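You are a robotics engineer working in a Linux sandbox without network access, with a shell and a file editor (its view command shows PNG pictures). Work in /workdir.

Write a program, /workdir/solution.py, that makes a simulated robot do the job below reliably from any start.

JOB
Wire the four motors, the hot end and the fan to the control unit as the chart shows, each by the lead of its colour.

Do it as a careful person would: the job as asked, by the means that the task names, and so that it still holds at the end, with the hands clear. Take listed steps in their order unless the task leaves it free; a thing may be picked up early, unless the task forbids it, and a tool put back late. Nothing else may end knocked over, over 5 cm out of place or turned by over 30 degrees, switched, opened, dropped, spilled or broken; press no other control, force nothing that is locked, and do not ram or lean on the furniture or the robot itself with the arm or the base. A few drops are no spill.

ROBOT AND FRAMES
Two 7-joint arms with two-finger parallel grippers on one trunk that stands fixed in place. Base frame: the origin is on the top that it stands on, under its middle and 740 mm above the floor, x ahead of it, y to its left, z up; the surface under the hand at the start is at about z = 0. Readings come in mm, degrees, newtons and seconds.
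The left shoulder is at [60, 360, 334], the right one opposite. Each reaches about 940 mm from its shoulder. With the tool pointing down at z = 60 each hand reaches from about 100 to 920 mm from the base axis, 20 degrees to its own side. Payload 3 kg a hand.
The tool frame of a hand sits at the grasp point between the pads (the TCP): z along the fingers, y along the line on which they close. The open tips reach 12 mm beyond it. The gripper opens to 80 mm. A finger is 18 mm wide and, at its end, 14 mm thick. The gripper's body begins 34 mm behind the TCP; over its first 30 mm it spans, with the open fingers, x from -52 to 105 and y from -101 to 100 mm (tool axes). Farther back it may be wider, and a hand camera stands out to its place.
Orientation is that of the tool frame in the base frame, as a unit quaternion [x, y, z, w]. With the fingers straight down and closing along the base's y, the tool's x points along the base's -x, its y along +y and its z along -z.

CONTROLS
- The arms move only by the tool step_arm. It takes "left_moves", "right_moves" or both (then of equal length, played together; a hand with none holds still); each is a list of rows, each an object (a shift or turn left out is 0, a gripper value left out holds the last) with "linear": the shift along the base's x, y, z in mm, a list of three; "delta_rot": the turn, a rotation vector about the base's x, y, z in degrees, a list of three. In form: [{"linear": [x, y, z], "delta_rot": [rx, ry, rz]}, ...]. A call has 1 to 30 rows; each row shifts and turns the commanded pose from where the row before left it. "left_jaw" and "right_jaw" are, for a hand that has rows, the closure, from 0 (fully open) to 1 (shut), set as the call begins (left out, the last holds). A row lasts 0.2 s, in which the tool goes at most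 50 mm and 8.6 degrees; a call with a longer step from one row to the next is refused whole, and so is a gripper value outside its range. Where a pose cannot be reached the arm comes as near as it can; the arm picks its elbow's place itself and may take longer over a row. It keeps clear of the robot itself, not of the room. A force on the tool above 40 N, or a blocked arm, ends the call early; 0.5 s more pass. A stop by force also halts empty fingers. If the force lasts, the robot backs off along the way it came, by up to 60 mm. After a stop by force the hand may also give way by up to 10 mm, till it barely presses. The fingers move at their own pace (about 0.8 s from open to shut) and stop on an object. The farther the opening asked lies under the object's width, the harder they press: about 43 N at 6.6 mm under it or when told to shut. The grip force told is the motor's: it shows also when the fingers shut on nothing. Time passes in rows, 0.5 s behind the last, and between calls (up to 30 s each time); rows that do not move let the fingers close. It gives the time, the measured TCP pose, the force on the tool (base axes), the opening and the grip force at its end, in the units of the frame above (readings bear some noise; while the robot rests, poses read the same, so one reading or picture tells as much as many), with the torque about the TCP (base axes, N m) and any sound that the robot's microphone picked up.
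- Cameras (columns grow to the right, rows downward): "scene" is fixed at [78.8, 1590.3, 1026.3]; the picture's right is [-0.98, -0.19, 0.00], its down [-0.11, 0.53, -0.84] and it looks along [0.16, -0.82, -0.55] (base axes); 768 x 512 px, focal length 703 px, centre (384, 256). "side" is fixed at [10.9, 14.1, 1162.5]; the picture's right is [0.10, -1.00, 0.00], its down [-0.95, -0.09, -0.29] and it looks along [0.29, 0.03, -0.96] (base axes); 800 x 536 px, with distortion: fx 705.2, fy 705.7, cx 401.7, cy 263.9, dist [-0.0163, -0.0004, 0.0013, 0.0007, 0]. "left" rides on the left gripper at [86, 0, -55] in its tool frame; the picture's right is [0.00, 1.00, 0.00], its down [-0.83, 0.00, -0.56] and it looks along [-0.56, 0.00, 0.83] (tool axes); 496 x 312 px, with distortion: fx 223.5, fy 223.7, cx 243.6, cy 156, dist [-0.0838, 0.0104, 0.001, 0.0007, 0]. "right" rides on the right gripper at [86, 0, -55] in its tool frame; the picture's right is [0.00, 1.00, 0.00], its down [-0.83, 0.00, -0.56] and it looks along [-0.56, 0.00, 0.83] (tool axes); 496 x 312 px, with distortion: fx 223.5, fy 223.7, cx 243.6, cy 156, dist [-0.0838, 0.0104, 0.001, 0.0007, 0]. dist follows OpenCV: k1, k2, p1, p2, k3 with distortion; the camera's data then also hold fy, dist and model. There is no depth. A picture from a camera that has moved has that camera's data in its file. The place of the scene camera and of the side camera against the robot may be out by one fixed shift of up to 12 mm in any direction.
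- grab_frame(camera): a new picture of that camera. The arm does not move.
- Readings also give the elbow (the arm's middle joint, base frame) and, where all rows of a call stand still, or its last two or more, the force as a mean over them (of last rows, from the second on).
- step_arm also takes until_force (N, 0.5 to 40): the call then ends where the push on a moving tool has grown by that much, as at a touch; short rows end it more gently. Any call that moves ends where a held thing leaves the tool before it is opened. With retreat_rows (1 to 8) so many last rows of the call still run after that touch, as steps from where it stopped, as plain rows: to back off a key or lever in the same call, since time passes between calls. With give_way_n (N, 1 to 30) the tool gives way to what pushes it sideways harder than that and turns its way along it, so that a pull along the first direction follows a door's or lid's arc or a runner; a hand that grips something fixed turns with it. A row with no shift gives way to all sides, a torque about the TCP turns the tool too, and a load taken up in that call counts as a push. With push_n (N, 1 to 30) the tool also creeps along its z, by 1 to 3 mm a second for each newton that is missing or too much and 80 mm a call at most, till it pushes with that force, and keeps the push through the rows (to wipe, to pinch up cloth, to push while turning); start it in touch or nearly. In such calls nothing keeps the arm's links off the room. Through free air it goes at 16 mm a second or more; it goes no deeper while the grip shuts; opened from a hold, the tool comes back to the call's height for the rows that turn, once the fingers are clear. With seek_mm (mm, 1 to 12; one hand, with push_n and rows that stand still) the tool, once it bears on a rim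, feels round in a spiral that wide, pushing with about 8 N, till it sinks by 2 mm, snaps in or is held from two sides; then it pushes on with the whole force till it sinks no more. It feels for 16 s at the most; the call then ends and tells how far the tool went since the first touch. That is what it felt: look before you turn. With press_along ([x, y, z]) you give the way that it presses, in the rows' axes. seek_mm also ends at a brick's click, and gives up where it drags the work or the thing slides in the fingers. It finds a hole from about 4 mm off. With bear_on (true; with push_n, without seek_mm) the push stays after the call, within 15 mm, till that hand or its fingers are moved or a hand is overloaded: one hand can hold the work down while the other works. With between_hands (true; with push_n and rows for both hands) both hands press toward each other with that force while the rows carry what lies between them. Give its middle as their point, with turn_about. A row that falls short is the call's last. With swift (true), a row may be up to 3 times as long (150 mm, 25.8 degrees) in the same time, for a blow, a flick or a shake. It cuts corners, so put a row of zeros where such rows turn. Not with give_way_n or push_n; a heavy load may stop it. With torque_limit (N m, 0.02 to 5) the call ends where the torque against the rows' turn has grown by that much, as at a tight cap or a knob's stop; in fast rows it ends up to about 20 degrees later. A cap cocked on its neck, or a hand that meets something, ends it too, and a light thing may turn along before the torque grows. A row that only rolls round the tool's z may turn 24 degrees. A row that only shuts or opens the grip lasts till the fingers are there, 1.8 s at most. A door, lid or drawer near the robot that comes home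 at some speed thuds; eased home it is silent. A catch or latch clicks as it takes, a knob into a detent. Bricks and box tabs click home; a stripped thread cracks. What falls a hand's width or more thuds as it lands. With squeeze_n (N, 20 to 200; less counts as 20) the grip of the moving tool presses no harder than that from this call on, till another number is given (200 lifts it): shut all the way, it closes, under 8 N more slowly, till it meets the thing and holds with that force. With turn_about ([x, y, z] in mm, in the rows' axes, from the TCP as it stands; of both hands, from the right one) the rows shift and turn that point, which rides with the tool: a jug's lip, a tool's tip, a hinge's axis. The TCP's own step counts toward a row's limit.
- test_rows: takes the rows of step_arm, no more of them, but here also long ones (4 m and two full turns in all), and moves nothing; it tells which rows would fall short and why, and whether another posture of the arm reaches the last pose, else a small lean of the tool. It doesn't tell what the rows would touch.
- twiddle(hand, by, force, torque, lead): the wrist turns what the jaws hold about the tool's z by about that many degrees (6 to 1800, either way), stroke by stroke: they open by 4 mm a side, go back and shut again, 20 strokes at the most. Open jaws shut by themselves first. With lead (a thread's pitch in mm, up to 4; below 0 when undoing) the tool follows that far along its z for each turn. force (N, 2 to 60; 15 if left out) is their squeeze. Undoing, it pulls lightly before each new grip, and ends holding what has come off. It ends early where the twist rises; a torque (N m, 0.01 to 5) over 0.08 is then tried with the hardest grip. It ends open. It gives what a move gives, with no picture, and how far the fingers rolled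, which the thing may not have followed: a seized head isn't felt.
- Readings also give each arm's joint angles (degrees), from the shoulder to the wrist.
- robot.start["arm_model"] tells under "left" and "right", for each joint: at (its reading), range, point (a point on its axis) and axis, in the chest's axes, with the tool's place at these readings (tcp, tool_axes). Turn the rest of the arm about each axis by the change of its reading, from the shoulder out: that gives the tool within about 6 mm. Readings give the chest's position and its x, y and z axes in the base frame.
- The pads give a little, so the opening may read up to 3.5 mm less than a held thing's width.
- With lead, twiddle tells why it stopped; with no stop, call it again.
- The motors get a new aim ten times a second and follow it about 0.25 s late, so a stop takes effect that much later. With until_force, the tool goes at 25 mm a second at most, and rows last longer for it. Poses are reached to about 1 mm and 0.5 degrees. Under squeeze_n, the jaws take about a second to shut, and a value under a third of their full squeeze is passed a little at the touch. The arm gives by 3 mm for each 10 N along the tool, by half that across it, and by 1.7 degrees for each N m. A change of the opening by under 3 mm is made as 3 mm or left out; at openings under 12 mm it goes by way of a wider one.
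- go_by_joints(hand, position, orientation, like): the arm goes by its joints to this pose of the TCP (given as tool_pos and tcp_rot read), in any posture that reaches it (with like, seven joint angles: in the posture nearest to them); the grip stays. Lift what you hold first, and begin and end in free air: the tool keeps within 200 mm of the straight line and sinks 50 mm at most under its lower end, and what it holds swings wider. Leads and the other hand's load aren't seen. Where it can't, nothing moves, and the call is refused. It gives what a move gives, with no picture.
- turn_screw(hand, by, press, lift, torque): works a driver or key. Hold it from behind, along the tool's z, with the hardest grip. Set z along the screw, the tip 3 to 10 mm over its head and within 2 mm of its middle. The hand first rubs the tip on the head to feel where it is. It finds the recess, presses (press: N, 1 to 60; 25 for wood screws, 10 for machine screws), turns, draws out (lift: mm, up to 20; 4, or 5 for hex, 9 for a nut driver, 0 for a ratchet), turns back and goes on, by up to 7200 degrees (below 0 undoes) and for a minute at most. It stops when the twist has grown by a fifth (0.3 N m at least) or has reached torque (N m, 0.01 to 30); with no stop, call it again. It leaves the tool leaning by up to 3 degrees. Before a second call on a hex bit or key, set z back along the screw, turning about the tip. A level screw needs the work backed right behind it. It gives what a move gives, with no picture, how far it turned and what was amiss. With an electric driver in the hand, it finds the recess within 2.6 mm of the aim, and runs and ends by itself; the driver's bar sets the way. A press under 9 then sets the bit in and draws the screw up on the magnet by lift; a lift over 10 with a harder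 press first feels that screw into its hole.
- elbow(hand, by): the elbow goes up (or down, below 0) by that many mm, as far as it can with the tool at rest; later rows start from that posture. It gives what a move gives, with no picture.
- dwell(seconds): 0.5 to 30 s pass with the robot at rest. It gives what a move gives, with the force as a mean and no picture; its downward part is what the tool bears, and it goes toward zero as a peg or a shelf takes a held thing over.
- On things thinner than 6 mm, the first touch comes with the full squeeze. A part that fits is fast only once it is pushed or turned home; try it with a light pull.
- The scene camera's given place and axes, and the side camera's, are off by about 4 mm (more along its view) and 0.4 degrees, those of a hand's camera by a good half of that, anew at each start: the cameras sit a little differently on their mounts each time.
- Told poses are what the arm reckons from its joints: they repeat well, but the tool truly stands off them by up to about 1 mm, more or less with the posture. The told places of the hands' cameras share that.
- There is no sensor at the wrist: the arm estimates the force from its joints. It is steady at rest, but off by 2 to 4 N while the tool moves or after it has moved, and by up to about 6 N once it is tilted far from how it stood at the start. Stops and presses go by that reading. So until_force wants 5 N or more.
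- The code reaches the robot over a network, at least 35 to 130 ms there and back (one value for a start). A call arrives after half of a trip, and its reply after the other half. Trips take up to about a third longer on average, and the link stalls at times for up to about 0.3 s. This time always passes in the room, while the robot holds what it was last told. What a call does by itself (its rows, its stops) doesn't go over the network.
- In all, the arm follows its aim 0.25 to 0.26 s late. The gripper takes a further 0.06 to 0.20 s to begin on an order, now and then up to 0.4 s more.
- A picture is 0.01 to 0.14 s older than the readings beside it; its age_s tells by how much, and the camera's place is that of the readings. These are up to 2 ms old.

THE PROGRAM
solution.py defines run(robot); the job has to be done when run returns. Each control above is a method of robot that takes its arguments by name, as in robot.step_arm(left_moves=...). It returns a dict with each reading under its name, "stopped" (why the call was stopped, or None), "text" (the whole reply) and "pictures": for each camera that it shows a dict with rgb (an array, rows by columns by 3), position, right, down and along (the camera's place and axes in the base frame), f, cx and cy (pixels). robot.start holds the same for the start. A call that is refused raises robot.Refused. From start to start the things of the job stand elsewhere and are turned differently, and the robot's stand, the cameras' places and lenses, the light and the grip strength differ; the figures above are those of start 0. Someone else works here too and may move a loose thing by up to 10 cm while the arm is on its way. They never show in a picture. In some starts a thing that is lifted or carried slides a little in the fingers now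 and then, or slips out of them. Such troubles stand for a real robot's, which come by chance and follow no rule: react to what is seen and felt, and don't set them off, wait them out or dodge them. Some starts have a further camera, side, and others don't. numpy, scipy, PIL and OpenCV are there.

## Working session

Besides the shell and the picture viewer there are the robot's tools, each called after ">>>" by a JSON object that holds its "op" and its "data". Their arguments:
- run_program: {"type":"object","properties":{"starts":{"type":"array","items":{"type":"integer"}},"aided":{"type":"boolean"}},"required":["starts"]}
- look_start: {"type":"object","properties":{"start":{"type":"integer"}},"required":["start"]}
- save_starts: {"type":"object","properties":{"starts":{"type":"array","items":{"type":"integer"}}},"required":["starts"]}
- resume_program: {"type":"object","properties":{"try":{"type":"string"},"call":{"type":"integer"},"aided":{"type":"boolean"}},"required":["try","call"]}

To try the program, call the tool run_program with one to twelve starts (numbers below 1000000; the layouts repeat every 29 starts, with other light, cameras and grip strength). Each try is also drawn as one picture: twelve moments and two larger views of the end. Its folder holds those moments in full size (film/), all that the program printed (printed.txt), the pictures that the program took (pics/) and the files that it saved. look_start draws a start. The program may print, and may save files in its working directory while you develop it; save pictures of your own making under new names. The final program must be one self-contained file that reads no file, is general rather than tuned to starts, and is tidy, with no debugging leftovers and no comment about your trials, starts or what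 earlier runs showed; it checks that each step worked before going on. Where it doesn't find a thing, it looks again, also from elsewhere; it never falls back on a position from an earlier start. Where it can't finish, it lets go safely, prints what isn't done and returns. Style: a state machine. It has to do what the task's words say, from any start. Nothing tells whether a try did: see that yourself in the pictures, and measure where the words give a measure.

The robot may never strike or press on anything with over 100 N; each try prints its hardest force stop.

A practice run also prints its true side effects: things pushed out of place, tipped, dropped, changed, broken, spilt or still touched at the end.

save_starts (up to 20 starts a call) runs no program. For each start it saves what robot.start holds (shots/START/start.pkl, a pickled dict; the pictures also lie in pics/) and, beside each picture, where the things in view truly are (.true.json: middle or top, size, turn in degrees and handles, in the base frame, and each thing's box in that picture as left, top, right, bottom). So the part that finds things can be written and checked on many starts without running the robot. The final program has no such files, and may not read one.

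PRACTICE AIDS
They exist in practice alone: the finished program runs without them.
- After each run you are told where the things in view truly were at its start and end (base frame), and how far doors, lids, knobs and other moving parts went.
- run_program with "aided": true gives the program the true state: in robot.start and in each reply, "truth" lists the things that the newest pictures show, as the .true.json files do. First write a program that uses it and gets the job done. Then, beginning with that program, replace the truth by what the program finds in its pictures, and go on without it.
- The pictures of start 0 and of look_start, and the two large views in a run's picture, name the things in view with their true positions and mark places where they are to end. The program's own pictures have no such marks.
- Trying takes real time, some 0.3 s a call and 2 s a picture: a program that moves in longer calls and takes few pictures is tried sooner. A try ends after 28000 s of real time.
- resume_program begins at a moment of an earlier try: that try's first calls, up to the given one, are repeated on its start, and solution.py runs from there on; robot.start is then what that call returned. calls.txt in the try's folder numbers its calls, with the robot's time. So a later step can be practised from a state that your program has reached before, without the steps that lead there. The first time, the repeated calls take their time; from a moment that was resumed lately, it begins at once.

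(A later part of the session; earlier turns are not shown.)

```bash
cd /workdir; ls; ls dev dev/parts; wc -l dev/parts/*; cat dev/build.sh; cat dev/sumr.sh; cat dev/lg.sh
```

```text
__pycache__
dev
pics
runs
shots
solution.py
start0
view
dev:
base.py
build.sh
data.py
ed.py
emu.py
exp_collect.py
exp_ik.py
exp_lim.py
exp_resume.py
geo.py
kin.py
lg.sh
mkexp.py
mkresume.py
parts
pv.py
sheet.py
stats.py
sumr.sh
svs.py
t_detect.py
t_fit.py
t_h2.py
t_held.py
t_in.py
t_ortho.py
t_plan.py
t_plan2.py
t_rev.py
t_survey.py
t_sw.py
t_w2.py
t_why.py
t_x.py

dev/parts:
10_geometry.py
20_arm.py
30_view.py
32_fit.py
34_plugs.py
36_survey.py
40_plan.py
50_job.py
debug.py
exp_common.py
  126 dev/parts/10_geometry.py
  231 dev/parts/20_arm.py
   68 dev/parts/30_view.py
   84 dev/parts/32_fit.py
  138 dev/parts/34_plugs.py
   70 dev/parts/36_survey.py
  293 dev/parts/40_plan.py
  411 dev/parts/50_job.py
   29 dev/parts/debug.py
   15 dev/parts/exp_common.py
 1465 total
#!/bin/bash
cd /workdir
if [ "$1" = final ]; then cat dev/parts/[0-9]*.py | grep -v '#DBG$' | sed -E "s/\.look\('[a-z]+'\)/.look()/; s/def look\(self, tag=''\)/def look(self)/" > solution.py
else cat dev/parts/[0-9]*.py dev/parts/debug.py $1 > solution.py; fi
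python -m py_compile solution.py && wc -l solution.py
#!/bin/bash
# one line a start: sumr.sh RUN
for d in /workdir/runs/$1_start*; do
  f=$d/log.txt
  echo "$(basename $d): $(grep '^finish' $f | cut -c8-60) | tasks $(grep -c '^  plan' $f) pull $(grep -c '^  plan.* pull' $f) sweep $(grep -c '^  plan.* sweep' $f) unplug $(grep -c unplugged $f) seek $(grep -c ' seek ' $f) press $(grep -c ' press ' $f) sq $(grep -c squared $f) fallback $(grep -c fallback $f) setbacks $(grep -c ^Setback $f) | $(tail -1 $f | cut -c1-60)"
done
#!/bin/bash
# compact log: lg.sh RUN_startS [grep pattern]
sed 's/Pose(p=array//g; s/array//g; s/stopped in row [0-9]* ([a-z]* hand): //; s/Grip(back=//; s/above=//; s/tilt=//g' /workdir/runs/$1/log.txt | sed 's/grasp \[[^]]*\] \[[^]]*\]/grasp/' | grep -v '^    open' | grep "${2:-.}" | cut -c1-${3:-150}
```

```bash
cd /workdir; cat dev/parts/10_geometry.py dev/parts/20_arm.py dev/parts/30_view.py
```

```text
"""Wire the four motors, the hot end and the fan of the test rig to its control unit.

Lengths are in mm and angles in degrees. A yaw is the direction in which a plug's tongue
points, or in which the hand would push a plug that it holds; 0 is the base's x.
"""
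from collections import namedtuple

import cv2
import numpy as np
from scipy import ndimage
from scipy.sparse.csgraph import dijkstra
from scipy.spatial import cKDTree
from scipy.spatial.transform import Rotation

# --------------------------------------------------------------------------- the job

# The wiring chart: a lead's hue, the places of its two sockets along the rig (measured from
# the control unit's middle), the width of its tongues and the hand on its device's side.
Wire = namedtuple('Wire', 'name hue device unit tongue hand')
CHART = {
    'red': Wire('motor X', 2, 150, 80, 12, 'left'),
    'green': Wire('motor Y', 133, 310, 48, 12, 'left'),
    'blue': Wire('motor Z', 220, 230, 16, 12, 'left'),
    'yellow': Wire('motor E', 50, -230, -16, 12, 'right'),
    'orange': Wire('hot end', 24, -310, -48, 8, 'right'),
    'purple': Wire('fan', 272, -150, -80, 8, 'right'),
}
COLOURS = tuple(CHART)
ENDS = ('device', 'unit')
SIDES = {'left': 1, 'right': -1}

SOCKET_Z = 37.0                 # height of the sockets' middles
PLUG_Z = 5.5                    # height of the middle of a plug that lies flat
TONGUE = 18.0                   # from a plug's middle to the end of its tongue
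UP = np.array([0.0, 0.0, 1.0])


class Setback(Exception):
    """A step did not work out."""


# --------------------------------------------------------------------------- geometry

def turn(yaw=0.0, pitch=0.0, roll=0.0):
    """The axes of a thing that points along yaw, with its nose raised by pitch."""
    (cy, cp, cr), (sy, sp, sr) = (f(np.radians([yaw, pitch, roll])) for f in (np.cos, np.sin))
    return (np.array([[cy, -sy, 0], [sy, cy, 0], [0, 0, 1]])
            @ np.array([[cp, 0, -sp], [0, 1, 0], [sp, 0, cp]])
            @ np.array([[1, 0, 0], [0, cr, -sr], [0, sr, cr]]))


def ahead(yaw):
    return np.array([np.cos(np.radians(yaw)), np.sin(np.radians(yaw)), 0.0])


def bearing(vector):
    return np.degrees(np.arctan2(vector[1], vector[0]))


def unwrap(angle, near=0.0):
    return (angle - near + 180) % 360 - 180 + near


def at_height(point, z):
    return np.array([point[0], point[1], z], float)


def span(a, b):
    """Distance over the table."""
    return float(np.hypot(a[0] - b[0], a[1] - b[1]))


def lattice(*ranges):
    """All combinations of the given coordinates, as rows."""
    return np.stack(np.meshgrid(*ranges, indexing='ij'), -1).reshape(-1, len(ranges)).astype(float)


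class Pose(namedtuple('Pose', 'p yaw tilt', defaults=(0.0, 0.0))):
    """A pose of the tool: fingers down, camera behind, finger tips swung forward by tilt."""

    @property
    def axes(self):
        return turn(self.yaw, self.tilt) * [-1, 1, -1]

    def shifted(self, shift):
        return self._replace(p=self.p + shift)

    def toward(self, other, share):
        return Pose(*(a + share * (b - a) for a, b in zip(self, other)))


class Rig:
    """The rig and what stands round it. Its origin is on the table under the middle of the
    control unit's sockets; x leads into the sockets."""

    HALF_LENGTH = 368
    WALL = -620
    # Boxes as x from, x to, y from, y to, top: plate, unit, devices, pulleys, fan, hot end.
    BOXES = np.array(
        [(4, 90, -HALF_LENGTH, HALF_LENGTH, 20), (2, 90, -104, 104, 61)]
        + [(2, 60, w.device - 22, w.device + 22, 61) for w in CHART.values()]
        + [(20, 38, w.device - 12, w.device + 12, 81) for w in CHART.values() if w.tongue == 12]
        + [(39, 56, -172, -128, 101), (29, 56, -324, -296, 103)], float)

    def __init__(self, x, y, yaw):
        self.origin, self.yaw, self.axes = np.array([x, y, 0.0]), yaw, turn(yaw)

    def world(self, local):
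        return np.asarray(local, float) @ self.axes.T + self.origin

    def local(self, points):
        return (np.asarray(points, float) - self.origin) @ self.axes

    def seat(self, colour, end):
        """Where the middle of a plug is when it is home in this socket."""
        return self.world([-10, getattr(CHART[colour], end), SOCKET_Z])

    def touches(self, points, margin):
        """Does a point come within margin of the rig, the chart behind it or the wall?"""
        x, y, z = self.local(points).T[:, :, None]
        x0, x1, y0, y1, top = self.BOXES.T
        rig = (x > x0 - margin) & (x < x1 + margin) & (y > y0 - margin) & (y < y1 + margin) \
            & (z < top + margin)
        chart = (x > 80 + 0.35 * z - margin) & (abs(y) < 340) & (z < 320)
        return bool(rig.any() or chart.any() or (y < self.WALL + 15 + margin).any())


# --------------------------------------------------------------------------- the arms

class Arm:
    """An arm with its hand: a model to try moves on, and the moves themselves."""

    # Points on the hand's outside, in the tool frame: fingers, body, motor block, camera, wrist.
    HULL = np.vstack([
        lattice([-9, 9], [-27, -9, 9, 27], [12, -12]),
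        lattice([-22, 0, 22], np.linspace(-101, 101, 15), [-34]),
        lattice([-30, 30], [-101, 101], [-90]),
        lattice([-52, -37], [-16, 0, 16], [-44]),
        lattice([60, 85, 105], [-24, 0, 24], [-38]),
        lattice([-60, 60], [-60, 60], [-150, -300])])
    STILL = [{'linear': [0, 0, 0]}]

    def __init__(self, robot, name):
        self.robot, self.name, self.side = robot, name, SIDES[name]
        self.reading = robot.start
        self.rig = None
        self.neighbour = np.zeros((0, 4))
        self.mount = np.zeros(3)
        model, chest = robot.start['arm_model'][name], np.array(robot.start['chest position'])
        self.rest = np.array(model['at'])
        self.limits = np.array(model['range']).T
        self.pivots = np.array(model['point']) + chest
        self.hinges = np.array(model['axis']) / np.linalg.norm(model['axis'], axis=1)[:, None]
        self.rest_tcp = np.array(model['tcp']) + chest
        self.rest_axes = np.array(model['tool_axes']).T
        self.shoulder = self.pivots[0]

    # ---- readings

    def read(self, what):
        return self.reading[f'{self.name}_{what}']

    @property
    def joints(self):
        return np.array(self.read('joint angles'))

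    @property
    def axes(self):
        return Rotation.from_quat(self.read('tcp_rot')).as_matrix()

    @property
    def pose(self):
        p, axes = np.array(self.read('tool_pos')), self.axes
        yaw = unwrap(bearing(axes[:, 1]) - 90, self.easy_yaw(p))
        return Pose(p, yaw, np.degrees(np.arctan2(axes[:, 2] @ ahead(yaw), -axes[2, 2])))

    def heard(self, sound):
        return sound in str(self.reading.get('heard'))

    # ---- the model

    def easy_yaw(self, p):
        """The yaw at p with the wrist in the middle of its range."""
        return bearing(p - self.shoulder) + self.side * self.limits[:, 6].mean()

    def chain(self, joints):
        """The tool's place and axes and the joints' places and axes in this posture."""
        turns = Rotation.from_rotvec(self.hinges * np.radians(joints - self.rest)[:, None])
        axes, shift, pivots, hinges = np.eye(3), np.zeros(3), [], []
        for pivot, hinge, rotation in zip(self.pivots, self.hinges, turns.as_matrix()):
            pivots.append(axes @ pivot + shift)
            hinges.append(axes @ hinge)
            shift = shift + axes @ (pivot - rotation @ pivot)
            axes = axes @ rotation
        return axes @ self.rest_tcp + shift, axes @ self.rest_axes, np.array(pivots), np.array(hinges)

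    def follow(self, joints, pose, rounds=5, ease=1.0):
        """The nearest posture with the tool at pose, or None if that is out of range.
        ease tells how readily each joint moves."""
        goal = pose.axes
        for _ in range(rounds):
            tcp, axes, pivots, hinges = self.chain(joints)
            error = np.r_[(pose.p - tcp) / 500, Rotation.from_matrix(goal @ axes.T).as_rotvec()]
            if abs(error).max() < 0.002:
                break
            jacobian = ease * np.vstack([np.cross(hinges, tcp - pivots).T / 500, hinges.T])
            step = ease * np.degrees(jacobian.T @ np.linalg.solve(jacobian @ jacobian.T + 5e-4 * np.eye(6), error))
            joints = joints + step * min(1.0, 25 / abs(step).max())
        inside = (joints > self.limits[0] + 3).all() and (joints < self.limits[1] - 3).all()
        return joints if inside and abs(error).max() < 0.02 and joints[3] > 45 else None

    def posture(self, pose):
        """A posture for pose with the elbow up and the forearm hardly rolled, or None."""
        azimuth = bearing(pose.p - self.shoulder)
        seed = np.array([-self.side * azimuth, 0, 0, 140, 0, 40, self.side * (pose.yaw - azimuth)])
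        return self.follow(seed, pose, rounds=20, ease=np.array([1, 1, 1, 1, 0.15, 1, 1]))

    def entry(self, poses):
        """The posture at the first pose from which the arm ends up best placed at the last."""
        joints = self.posture(poses[-1])
        for pose in self.steps(poses[-1], poses[-2::-1], 45):
            if joints is not None:
                joints = self.follow(joints, pose)
        return joints

    def outward(self, pose, most=np.inf, radius=345):
        """The pose, moved away from the shoulder to where the arm is not folded up tight."""
        lack = np.clip(radius + 3 * max(pose.tilt, 0) - span(pose.p, self.shoulder), 0, most)
        return pose.shifted(lack * ahead(bearing(pose.p - self.shoulder)))

    def eased(self, pose):
        """The pose, turned as far as it takes to leave the wrist some play."""
        middle = self.easy_yaw(pose.p)
        return pose._replace(yaw=np.clip(pose.yaw, middle - 140, middle + 140))

    def balls(self, joints):
        """The whole arm as balls (x, y, z, radius), for the other arm to keep off."""
        tcp, axes, pivots, _ = self.chain(joints)
        spine = [at_height(self.shoulder, 0), self.shoulder, pivots[3], pivots[5], tcp - 60 * axes[:, 2]]
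        centres = np.vstack([np.linspace(a, b, 8) for a, b in zip(spine, spine[1:])])
        return np.column_stack([centres, np.repeat([112, 112, 85, 120], 8)])

    def fits(self, pose, margin):
        """Does the hand keep off the rig, the chart, the wall, the post and both arms?"""
        return self.is_clear(pose.p + self.HULL @ pose.axes.T, margin)

    def is_clear(self, hull, margin):
        post = np.hypot(np.maximum(hull[:, 0], 0), 1.45 * hull[:, 1]) < 86 + margin
        base = (np.hypot(*(hull - self.shoulder)[:, :2].T) < 112 + margin) & (hull[:, 2] < 450)
        neighbour = np.linalg.norm(hull[:, None] - self.neighbour[:, :3], axis=2) < self.neighbour[:, 3] + margin
        return not (post.any() or base.any() or neighbour.any() or (self.rig and self.rig.touches(hull, margin)))

    def is_free(self, joints, margin):
        """Does the hand fit in this posture, with the elbow and the wrist off the wall?"""
        if joints is None:
            return False
        tcp, axes, pivots, _ = self.chain(joints)
        return (self.is_clear(tcp + self.HULL @ axes.T, margin)
                and not (self.rig and self.rig.local(pivots[3:])[:, 1].min() < Rig.WALL + 98))

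    @staticmethod
    def steps(start, poses, stride):
        """Poses a row apart, in straight lines from start through poses."""
        out = []
        for pose in poses:
            count = max(np.linalg.norm(pose.p - start.p) / stride,
                        np.hypot(pose.yaw - start.yaw, pose.tilt - start.tilt) / 7.5)
            count = int(count) + 1
            out += [start.toward(pose, (k + 1) / count) for k in range(count)]
            start = pose
        return out

    def can_glide(self, joints, poses, margin=4.0):
        """Can the tool start at the first pose and go through the others in straight lines?"""
        for pose in [poses[0]] + self.steps(poses[0], poses[1:], 45):
            if joints is not None:
                joints = self.follow(joints, pose)
            if not self.is_free(joints, margin):
                return False
        return True

    def route(self, start, goal, depth=2):
        """The stations by which the arm can go by its joints from start to goal, or None.
        Each of these is a pose with its posture."""
        if not self.is_free(goal[1], 2):
            return None
        if all(self.is_free(joints, 8) for joints in np.linspace(start[1], goal[1], 11)[1:-1]):
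            return [goal]
        if depth:
            pose = self.outward(start[0].toward(goal[0], 0.5).shifted(30 * UP))
            first = self.route(start, (pose, self.posture(pose)), depth - 1)
            second = first and self.route(first[-1], goal, depth - 1)
            if second:
                return first + second
        return None

    # ---- moves

    def call(self, control, **arguments):
        try:
            self.reading = getattr(self.robot, control)(**arguments)
        except self.robot.Refused as refusal:
            raise Setback(f'the {self.name} arm refused a move: {refusal}') from None
        return self.reading

    def play(self, rows, **options):
        return self.call('step_arm', **{f'{self.name}_moves': rows}, **options)

    def check_arrival(self, pose):
        if self.reading['stopped'] or np.linalg.norm(self.pose.p - pose.p) > 8:
            raise Setback(f'the {self.name} arm did not arrive: {self.reading["stopped"] or "out of reach"}')

    def travel(self, *poses):
        """Go to the first pose through free air: by the joints, to end in a fresh posture from
        which the other poses can be reached, or else straight."""
        pose = poses[0]
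        try:
            for station, joints in self.route((self.pose, self.joints), (pose, self.entry(poses))) or []:
                self.call('go_by_joints', hand=self.name, position=station.p.tolist(), like=joints.tolist(),
                          orientation=Rotation.from_matrix(station.axes).as_quat().tolist())
                self.check_arrival(station)
            self.check_arrival(pose)
        except Setback:
            print('  travel fallback', self.name, self.pose, pose)  #DBG
            if not self.can_glide(self.joints, [self.pose, pose], margin=0):
                raise
            self.glide(pose)

    def glide(self, *poses, stride=45.0, until_force=None):
        """Go through poses in straight lines. With until_force, tell whether a touch ended it."""
        rows, p, axes = [], self.pose.p, self.axes
        for pose in self.steps(self.pose, poses, stride):
            rows.append({'linear': (pose.p - p).tolist(),
                         'delta_rot': Rotation.from_matrix(pose.axes @ axes.T).as_rotvec(degrees=True).tolist()})
            p, axes = pose.p, pose.axes
        options = {'until_force': until_force} if until_force else {}
        for first in range(0, len(rows), 30):
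            if self.play(rows[first:first + 30], **options)['stopped']:
                break
        if until_force:
            return bool(self.reading['stopped']) or np.linalg.norm(self.pose.p - poses[-1].p) > 4
        self.check_arrival(poses[-1])
        return False

    def lower(self, pose):
        """Come down to pose gently, and tell whether the hand met something well above it."""
        return self.glide(pose, stride=4, until_force=9) and self.pose.p[2] > pose.p[2] + 2.5

    def grip(self, opening, **options):
        """Drive the jaws to this opening and tell where they stopped."""
        self.play(self.STILL, **{f'{self.name}_jaw': 1 - opening / 80}, **options)
        return self.read('width')

    def look(self, tag=''):
        picture = self.robot.grab_frame(camera=self.name)
        dump(self, picture, tag)  #DBG
        return View(picture['pictures'][self.name], self.axes @ self.mount)

# --------------------------------------------------------------------------- seeing

class View:
    """A hand camera's picture, white-balanced, and the map from the room into it."""

    def __init__(self, picture, shift=0.0):
        self.origin = np.array(picture['position']) + shift
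        self.axes = np.array([picture['right'], picture['down'], picture['along']])
        self.focus = np.array([picture['f'], picture.get('fy', picture['f'])])
        self.centre = np.array([picture['cx'], picture['cy']])
        self.dist = picture.get('dist', [0] * 5)
        rgb = picture['rgb'].astype(np.float32) + 1
        pixels = rgb[::4, ::4].reshape(-1, 3)
        grey = pixels[(pixels.min(1) > 0.7 * pixels.max(1)) & (pixels.max(1) < 240)]
        cast = np.median(grey / grey.mean(1, keepdims=True), axis=0) if len(grey) else 1
        self.rgb = (rgb / cast).astype(np.float32)
        self.white = self.rgb.min(2)
        hue = cv2.cvtColor(self.rgb / 255, cv2.COLOR_RGB2HSV)[..., 0]
        off = abs(unwrap(hue - np.array([wire.hue for wire in CHART.values()])[:, None, None]))
        strength = np.clip((self.rgb.max(2) - self.white) / (self.rgb.max(2) + 20) - 0.1, 0, 1)
        self.tints = dict(zip(COLOURS, ((off == off.min(0)) * (off < 25) * strength).astype(np.float32)))
        # Glare shifts the hue of a plug's band, so bands are matched more loosely than cables.
        self.bands = dict(zip(COLOURS, ((off < 38) * strength).astype(np.float32)))
        self.size = np.array(self.white.shape[::-1])
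        self.finger_row = self.centre[1] + 0.26 * self.focus[1]

    def project(self, points):
        local = (points - self.origin) @ self.axes.T
        depth = np.maximum(local[..., 2], 1e-3)
        x, y = (np.clip(local[..., k] / depth, -1.8, 1.8) for k in (0, 1))
        k1, k2, p1, p2, k3 = self.dist
        r2 = x * x + y * y
        gain = 1 + r2 * (k1 + r2 * (k2 + r2 * k3))
        bent = np.stack([x * gain + 2 * p1 * x * y + p2 * (r2 + 2 * x * x),
                         y * gain + p1 * (r2 + 2 * y * y) + 2 * p2 * x * y], -1)
        return bent * self.focus + self.centre

    def shows(self, points):
        """Which points lie in the picture, clear of the part that the fingers may hide?"""
        pixel = self.project(points)
        return ((pixel > 2) & (pixel < [self.size[0] - 3, self.finger_row])).all(-1)

    def sample(self, image, points):
        """The image's values at a two-dimensional array of points in the room."""
        pixel = self.project(points).astype(np.float32)
        return cv2.remap(image, pixel[..., 0], pixel[..., 1], cv2.INTER_LINEAR, borderMode=cv2.BORDER_REPLICATE)


def spot_unit(view):
    """Find the control unit by its row of white labels. Gives (match from 0 to 1, Rig)."""
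    cell, top = 2.0, 59.0
    x, y = np.meshgrid(np.arange(4, 70, cell), np.arange(-104, 105, cell), indexing='ij')
    labels = (abs(x - 21.5) < 11.5) & (abs(y) < 96) & (abs((y % 32) - 16) < 15)
    template = cv2.GaussianBlur(labels.astype(np.float32), (0, 0), 0.8)
    xs, ys = np.arange(-250, 250, cell), np.arange(-450, 450, cell)
    grid = lattice(xs, ys, [top]).reshape(len(xs), len(ys), 3)
    best = (0.0, None)
    for yaw in range(-12, 13, 2):
        points = grid @ turn(yaw).T + at_height(view.origin, 0)
        flat = np.where(view.shows(points), view.sample(view.white, points), 120).astype(np.float32)
        match = cv2.matchTemplate(flat, template, cv2.TM_CCOEFF_NORMED)
        row, column = np.unravel_index(match.argmax(), match.shape)
        if match[row, column] > best[0]:
            origin = points[row, column] - turn(yaw) @ [x[0, 0], y[0, 0], 0]
            best = (float(match[row, column]), Rig(origin[0], origin[1], yaw))
    return best
```

```bash
cd /workdir; cat dev/parts/40_plan.py
```

```text
# --------------------------------------------------------------------------- planning

# A grip: how far behind and above the plug's middle the tool is, how far it is tilted, and the
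# jaws' opening on the way down.
Grip = namedtuple('Grip', 'back above tilt opening', defaults=(26,))
# A task. 'wire': carry the plug along path and plug it in at end. 'pull': pinch the lead at the
# place given as plug and put it down at the end of path. 'sweep': push the cable along path.
# 'unplug': take the lead off end; plug is its free one. 'press': press the plug at end home.
Task = namedtuple('Task', 'kind arm colour end path plug grip', defaults=(None,) * 4)

LEAD_SPAN = 335                 # the plugs of a lead can lie this far apart with some slack
HANG_Z = 450                    # with one plug this high, the other hangs clear of everything
SWEEP_Z = 14.0                  # the tool's height with the finger tips just off the table
STAND_OFF = 24                  # how far before its seat a plug is lined up


def cheapest(option):
    """The key to sort options by; each begins with its cost."""
    return option[0]


def least_tilt(colour, end):
    """The hot end and the fan stand so high that the hand has to lean back from them."""
    return 12.0 if end == 'device' and CHART[colour].tongue < 12 else 0.0


def approach(arm, plug, grip):
    """The poses on the way down to a plug: two to look from, one just above it, the grasp."""
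    yaw = unwrap(plug.yaw, arm.easy_yaw(plug.p))
    grasp = Pose(plug.p - grip.back * ahead(yaw) + grip.above * UP, yaw, grip.tilt + np.clip(plug.pitch, -6, 6))
    return [arm.outward(grasp.shifted(110 * UP), 45), arm.outward(grasp.shifted(38 * UP), 18),
            grasp.shifted(22 * UP), grasp]


def in_hand(colour, grip):
    """A plug's pose in the hand's upright frame when it is held with this grip."""
    return Plug(colour, turn(0, -grip.tilt) @ [grip.back, 0, -grip.above], 0.0, 1.0, -grip.tilt)


def docking(arm, held, end):
    """The poses that bring a held plug over its socket, before it and home."""
    rig = arm.rig
    tilt = np.clip(-held.pitch, least_tilt(held.colour, end), 21)
    tongue = held.p + turn(0, held.pitch) @ [TONGUE, 0, 0]
    home = Pose(rig.seat(held.colour, end) + TONGUE * ahead(rig.yaw) - turn(rig.yaw, tilt) @ tongue, rig.yaw, tilt)
    before = home.shifted(-STAND_OFF * ahead(rig.yaw))
    return [before.shifted(55 * UP), before, home]


class Planner:
    """Chooses the next task from a survey. Every move is tried on the arm's model first."""

    def __init__(self, survey, arms, seated, tried, moved):
        self.survey, self.rig, self.arms = survey, survey.rig, arms
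        self.seated, self.tried, self.moved = seated, tried, moved

    def open_ends(self, colour):
        return [end for end in ENDS if (colour, end) not in self.seated]

    def anchors(self, colour):
        """The seats in which this lead is plugged in."""
        return [self.rig.seat(colour, end) for end in ENDS if (colour, end) in self.seated]

    def next_task(self):
        options = [option for colour in COLOURS for option in self.options(colour)]
        options = [(cost + 250 * len({other.colour for _, other in options if self.buries(task, other)}), task)
                   for cost, task in options]
        print('  options', [(round(c), t.colour, t.arm.name[0], t.end or t.kind) for c, t in sorted(options, key=lambda o: o[0])])  #DBG
        for c, t in sorted(options, key=lambda o: o[0])[:1]: print('  plan', t.arm.name, t.colour, t.end or t.kind, round(c), t.plug and (t.plug.p[:2].round(), t.plug.yaw), t.grip)  #DBG
        return min(options, key=cheapest)[1] if options else None

    def options(self, colour):
        """What can be done for a lead, as (cost, task). A lead that is begun comes first. Then
        come those near the rig that have to be moved, before any wiring lies over them, and
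        then the others, the nearest to the rig first."""
        ends, cable = self.open_ends(colour), self.survey.cables[colour]
        if not ends or not len(cable):
            return
        plugs = sorted(self.survey.plugs[colour], key=lambda plug: self.setbacks(colour, plug.p) / 1500 - plug.match)
        plugs, begun = plugs[:len(ends)], len(ends) == 1
        depth = -self.rig.local(cable)[:, 0].mean()
        base = -1000 if begun else 0.3 * depth + 20 * min(self.survey.breaks[colour], 2) + self.landings(colour)[0][0]
        takers = sorted(((self.crowding(plug) + self.setbacks(colour, plug.p) + 70 * (name != CHART[colour].hand), arm, plug)
                         for name, arm in self.arms.items() for plug in plugs), key=cheapest)
        plan = self.wire_second if begun else self.wire_first
        planned = ((trouble, plan(arm, plug, grip)) for trouble, arm, plug in takers for grip in self.grips(plug, ends[0]))
        trouble, wiring = next((entry for entry in planned if entry[1]), (0, None))
        if begun:
            yield base + 560 - 200 * sum(other == colour for other, _ in self.tried), self.unplug(colour, plugs)
        if wiring:
            yield base + trouble, wiring
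            if trouble < 210:
                return
        elif not begun and depth < 150:
            base -= 700
        for cost, task in filter(None, [self.pull(colour, plugs), not begun and self.sweep(colour, plugs)]):
            yield base + cost + 200 * self.moved.count(colour), task

    # ---- what is in the way

    def buries(self, task, other):
        """Would the lead that this task begins come to lie round the plug that the other needs?"""
        if task.end != 'device' or other.plug is None or other.colour == task.colour:
            return False
        wire, (x, y, _) = CHART[task.colour], self.rig.local(other.plug.p)
        width = abs(wire.device - wire.unit)
        return x > 0.25 * width - 245 and abs(y - (wire.device + wire.unit) / 2) < width / 2 + 30

    def is_trapped(self, colour):
        """Does a lead that is plugged in lie across this one?"""
        fixed = tuple(other for other in COLOURS if self.anchors(other))
        return self.survey.room(self.survey.cables[colour], colour, cables=fixed) < 10

    def is_pinned(self, plug):
        """Does another lead lie across the plug or its tongue?"""
        return self.survey.room(plug.p + lattice(np.arange(-8, 21, 4), [-3, 3], [0]) @ turn(plug.yaw).T, plug.colour) < 4

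    def setbacks(self, colour, place):
        """A cost for trying again what has been tried at this place."""
        return 110 * sum(other == colour and span(place, p) < 25 for other, p in self.tried)

    def finger_room(self, plug, cables=COLOURS, opening=26):
        """How far the open fingers would stay from the other leads at this plug."""
        prints = lattice([-13, -4, 5], np.outer([-1, 1], np.linspace(6, opening / 2 + 14, 4)).ravel(), [0])
        return self.survey.room(plug.p + prints @ turn(plug.yaw).T, plug.colour, cables)

    def crowding(self, plug):
        """A cost for other plugs or cables under the fingers, and for a cable across the plug."""
        return 400 * (self.finger_room(plug, cables=()) < 3) + 120 * self.is_pinned(plug) + 25 * (self.finger_room(plug) < 5)

    def grips(self, plug, end):
        """The grips to try, the last one for a plug close to the rig. A tilted hand takes a plug
        by its rear, and any hand takes it higher up where a cable lies beside it."""
        above = 11.5 if self.finger_room(plug) < 5 else 10.3
        return [Grip(9, above, 9) if least_tilt(plug.colour, end) else Grip(2, above, 0), Grip(8, above, 15)]

    def clutter(self, plug):
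        """A cost for the plugs and cables near a place where this plug would come to lie."""
        body = plug.p + lattice([-15, 0, 15], [-8, 8], [0]) @ turn(plug.yaw).T
        return (3 * max(45 - self.survey.room(body, plug.colour, cables=()), 0)
                + 1.5 * max(30 - self.survey.room(body, plug.colour), 0))

    def slack(self, colour, place):
        """How far a plug there would be inside the area where its own hand can take it, up to 30."""
        return min(span(place, self.arms[CHART[colour].hand].shoulder) - 300,
                   -110 - self.rig.local(place)[0], place[0] - 190, 30)

    # ---- tasks

    @staticmethod
    def feasible(arm, down, onward=(), margin=4.0):
        """Can the arm get to the first pose of down, go down, and go on from there?"""
        joints = arm.entry(down)
        return arm.can_glide(joints, [*down, *onward], margin) and arm.route((arm.pose, arm.joints), (down[0], joints))

    def landings(self, colour):
        """Places (cost, plug) for a lead's free plug while the other is at its device, the best
        first. A lead that has to bend on leaving the socket does not reach so far."""
        socket, side = at_height(self.rig.seat(colour, 'device'), PLUG_Z), SIDES[CHART[colour].hand]
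        found = []
        for angle in range(110, 181, 3):
            yaw = self.rig.yaw - side * angle
            plug = Plug(colour, socket + np.interp(angle, [110, 160], [295, LEAD_SPAN]) * ahead(yaw), yaw, 1)
            found.append((2 * (30 - self.slack(colour, plug.p)) + self.clutter(plug) + 0.1 * (angle - 110), plug))
        return sorted(found, key=cheapest)

    def wire_first(self, arm, plug, grip):
        """Peel the lead off the table until it hangs, then lay it out towards its device."""
        down, dock = approach(arm, plug, grip), docking(arm, in_hand(plug.colour, grip), 'device')
        if not self.feasible(arm, down):
            return None
        middle = self.survey.cables[plug.colour].mean(0)
        for _, landing in self.landings(plug.colour)[:6]:
            yaw = unwrap(landing.yaw + 180)
            lay = [Pose(at_height(landing.p + forward * ahead(yaw), z), yaw)
                   for forward, z in [(70, HANG_Z), (90, 340), (180, 270), (270, 160)]]
            top = Pose(at_height([max(middle[0], 320), middle[1]], HANG_Z), down[0].yaw + 0.3 * (yaw - down[0].yaw))
            path = [arm.eased(pose) for pose in [arm.outward(top, radius=430)] + lay]
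            if self.feasible(arm, down, down[2::-2] + path + dock):
                return Task('wire', arm, plug.colour, 'device', path, plug, grip)
        return None

    def winding(self, plug):
        """The plug's yaw, counted so that turning it to 0 leaves no twist in a begun lead."""
        ends = self.open_ends(plug.colour)
        return unwrap(plug.yaw, 90 * SIDES[CHART[plug.colour].hand] * (('device' in ends) - ('unit' in ends)))

    def wire_second(self, arm, plug, grip):
        """Bring the free plug of a begun lead round to its socket."""
        end, = self.open_ends(plug.colour)
        down, dock = approach(arm, plug, grip), docking(arm, in_hand(plug.colour, grip), end)
        if abs(down[0].yaw - self.winding(plug)) > 1:
            return None
        path = [arm.outward(down[0].toward(dock[0].shifted(-50 * ahead(self.rig.yaw)), 0.6))]
        if self.feasible(arm, down, down[2::-2] + path + dock):
            return Task('wire', arm, plug.colour, end, path, plug, grip)
        return None

    def unplug(self, colour, plugs):
        """Take a begun lead off again, because its free plug cannot be had or stays on its edge."""
        end = next(end for end in ENDS if (colour, end) in self.seated)
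        grip = Grip(8, 10.3, least_tilt(colour, end), 21)
        return Task('unplug', self.arms[CHART[colour].hand], colour, end, None, plugs[0] if plugs else None, grip)

    def resting_path(self, arm, joints, held, start, winding, far=None):
        """A way from start to a free place on the table where the lead's own hand can take the
        held plug again, with the lead stretched out from its socket or from its far plug.
        Turning the hand by -winding points the held plug at the rig."""
        colour, own, anchors = held.colour, self.arms[CHART[held.colour].hand], self.anchors(held.colour)
        found = []
        for x, y, yaw in lattice([-70, -100, -135, -170, -205], np.arange(-360, 361, 30), np.arange(-150, 151, 30)):
            plug, heading = Plug(colour, self.rig.world([x, y, PLUG_Z]), yaw, 1), start.yaw + yaw - winding
            rest = Pose(plug.p - turn(heading, start.tilt) @ held.p, heading, start.tilt)
            slack = min(span(plug.p, own.shoulder) - 320, 25)
            if slack > 0 and all(span(rest.p, anchor) + abs(held.p[0]) < LEAD_SPAN - 10 for anchor in anchors):
                cost = 0.15 * span(rest.p, start.p) + 0.1 * abs(yaw - winding) + 30 * (x > -130) - slack
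                for root in anchors + ([far.p] if far else []):
                    cost += 0.5 * abs(span(plug.p, root) - LEAD_SPAN) + abs(unwrap(yaw - bearing(plug.p - root)))
                found.append((cost + self.clutter(plug) + self.setbacks(colour, plug.p), plug, rest))
        for _, plug, rest in sorted(found, key=cheapest)[:80]:
            over = rest._replace(p=at_height((rest.p + plug.p) / 2, rest.p[2] + 110))
            path = [arm.outward(over), rest.shifted(30 * UP), rest]
            again = approach(own, plug, self.grips(plug, self.open_ends(colour)[0])[0])
            untwisted = not anchors or abs(again[0].yaw - self.winding(plug)) + abs(plug.yaw - self.winding(plug)) < 1
            if untwisted and arm.can_glide(joints, [start] + path) and own.can_glide(own.entry(again), again, margin=10):
                return path
        return None

    def holds(self, colour, plugs):
        """Where a lead could be pinched: (how far behind a free plug, the place as a plug that
        points that way, the grip). A cable is pinched only where no other one lies near it, and
        never that of a begun lead: it arches, and would catch on the pads."""
        for plug in plugs:
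            if self.crowding(plug) < 100:
                yield 0, plug, Grip(0, 10.5, 0)
            for behind, place in self.survey.stations(colour, plug.p, range(35, 130, 15)):
                if not self.anchors(colour) and self.finger_room(place, opening=16) > 3:
                    yield behind, place, Grip(0, 10.5, 0, 16)

    def pull(self, colour, plugs):
        """Pinch the lead, from either side, and bring its plug to where it can be wired. Gives (cost, task)."""
        pinches = [(150 + 0.4 * behind + 10 * (sense < 0) + 30 * (arm.name != CHART[colour].hand)
                    + self.setbacks(colour, place.p) - min(self.finger_room(place, opening=grip.opening), 15),
                    arm, sense, behind, place, grip)
                   for behind, place, grip in self.holds(colour, plugs) for arm in self.arms.values() for sense in (1, -1)]
        for cost, arm, sense, behind, place, grip in sorted(pinches, key=cheapest):
            hold = place._replace(yaw=place.yaw + 90 - 90 * sense)
            down, held = approach(arm, hold, grip), Plug(colour, np.array([sense * behind, 0, -grip.above]), 0, 1)
            path = self.feasible(arm, down) and self.resting_path(arm, arm.entry(down), held, down[0], self.winding(place))
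            if path:
                return cost, Task('pull', arm, colour, None, path, hold, grip)
        return None

    def strokes(self, colour, plugs):
        """Strokes (cost, from, to) across a cable that would draw a plug to the open table.
        They keep off the leads that are plugged in."""
        fixed = [cable for other, cable in self.survey.cables.items() if self.anchors(other)]
        fixed = cKDTree(np.vstack([np.full((1, 3), 1e4), *fixed])[:, :2])
        everything = cKDTree(np.vstack(list(self.survey.cables.values()))[:, :2])
        for point in self.survey.cables[colour][::7]:
            plug = min((plug.p for plug in plugs), key=lambda p: span(p, point), default=point)
            behind = span(point, plug)
            for sense, gap in lattice([-1, 1], [9, 12, 17, 24, 40]):
                way = sense * ahead(self.rig.yaw)
                start = at_height(point - gap * way, SWEEP_Z)
                prints = start + lattice([-9, -2, 5], [-14, -7, 0, 7, 14], [0]) @ turn(bearing(way)).T
                room = everything.query(prints[:, :2])[0].min()
                if room < 1.5 or self.survey.room(prints, None, cables=()) < 3:
                    continue
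                cost = 0.3 * abs(behind - 80) + 40 * (behind < 35) - 6 * min(room, 9) + 0.2 * gap + self.setbacks(colour, start)
                for length in (35, 55, 80, 110, 140):
                    line = np.linspace(start, start + (gap + length - 10) * way, 15)
                    if fixed.query(line[:, :2])[0].min() < 28:
                        break
                    drawn = plug + np.clip(1.05 - behind / 400, 0.3, 1) * length * way
                    dragged = 15 * (self.survey.room(line, colour) < 14) + 40 * (self.survey.room(line, colour, cables=()) < 30)
                    yield cost + dragged - 1.5 * self.slack(colour, drawn) + 0.1 * length, start, line[-1]

    def sweep(self, colour, plugs):
        """Push the cable, and with it a plug that no hand can take, with shut fingers. Gives (cost, task)."""
        strokes = [(cost + 30 * (arm.name != CHART[colour].hand), arm, start, end)
                   for cost, start, end in self.strokes(colour, plugs) for arm in self.arms.values()
                   if all(295 < span(p, arm.shoulder) < 790 for p in (start, end))]
        for _, arm, start, end in sorted(strokes, key=cheapest):
            for yaw, tilt, margin in [(0, 0, 4), (0, 13, 4), (0, 21, 2), (-90 * arm.side, 0, 4)]:
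                low = Pose(start + 0.14 * tilt * UP, self.rig.yaw + yaw, tilt)
                stop = Pose(end, low.yaw)
                down = [arm.outward(low.shifted(110 * UP), 45), low.shifted(28 * UP), low]
                if arm.fits(low, margin) and arm.fits(stop, 4) and self.feasible(arm, down, [stop, stop.shifted(25 * UP)], margin):
                    return 330, Task('sweep', arm, colour, None, down + [stop])
        return None
```

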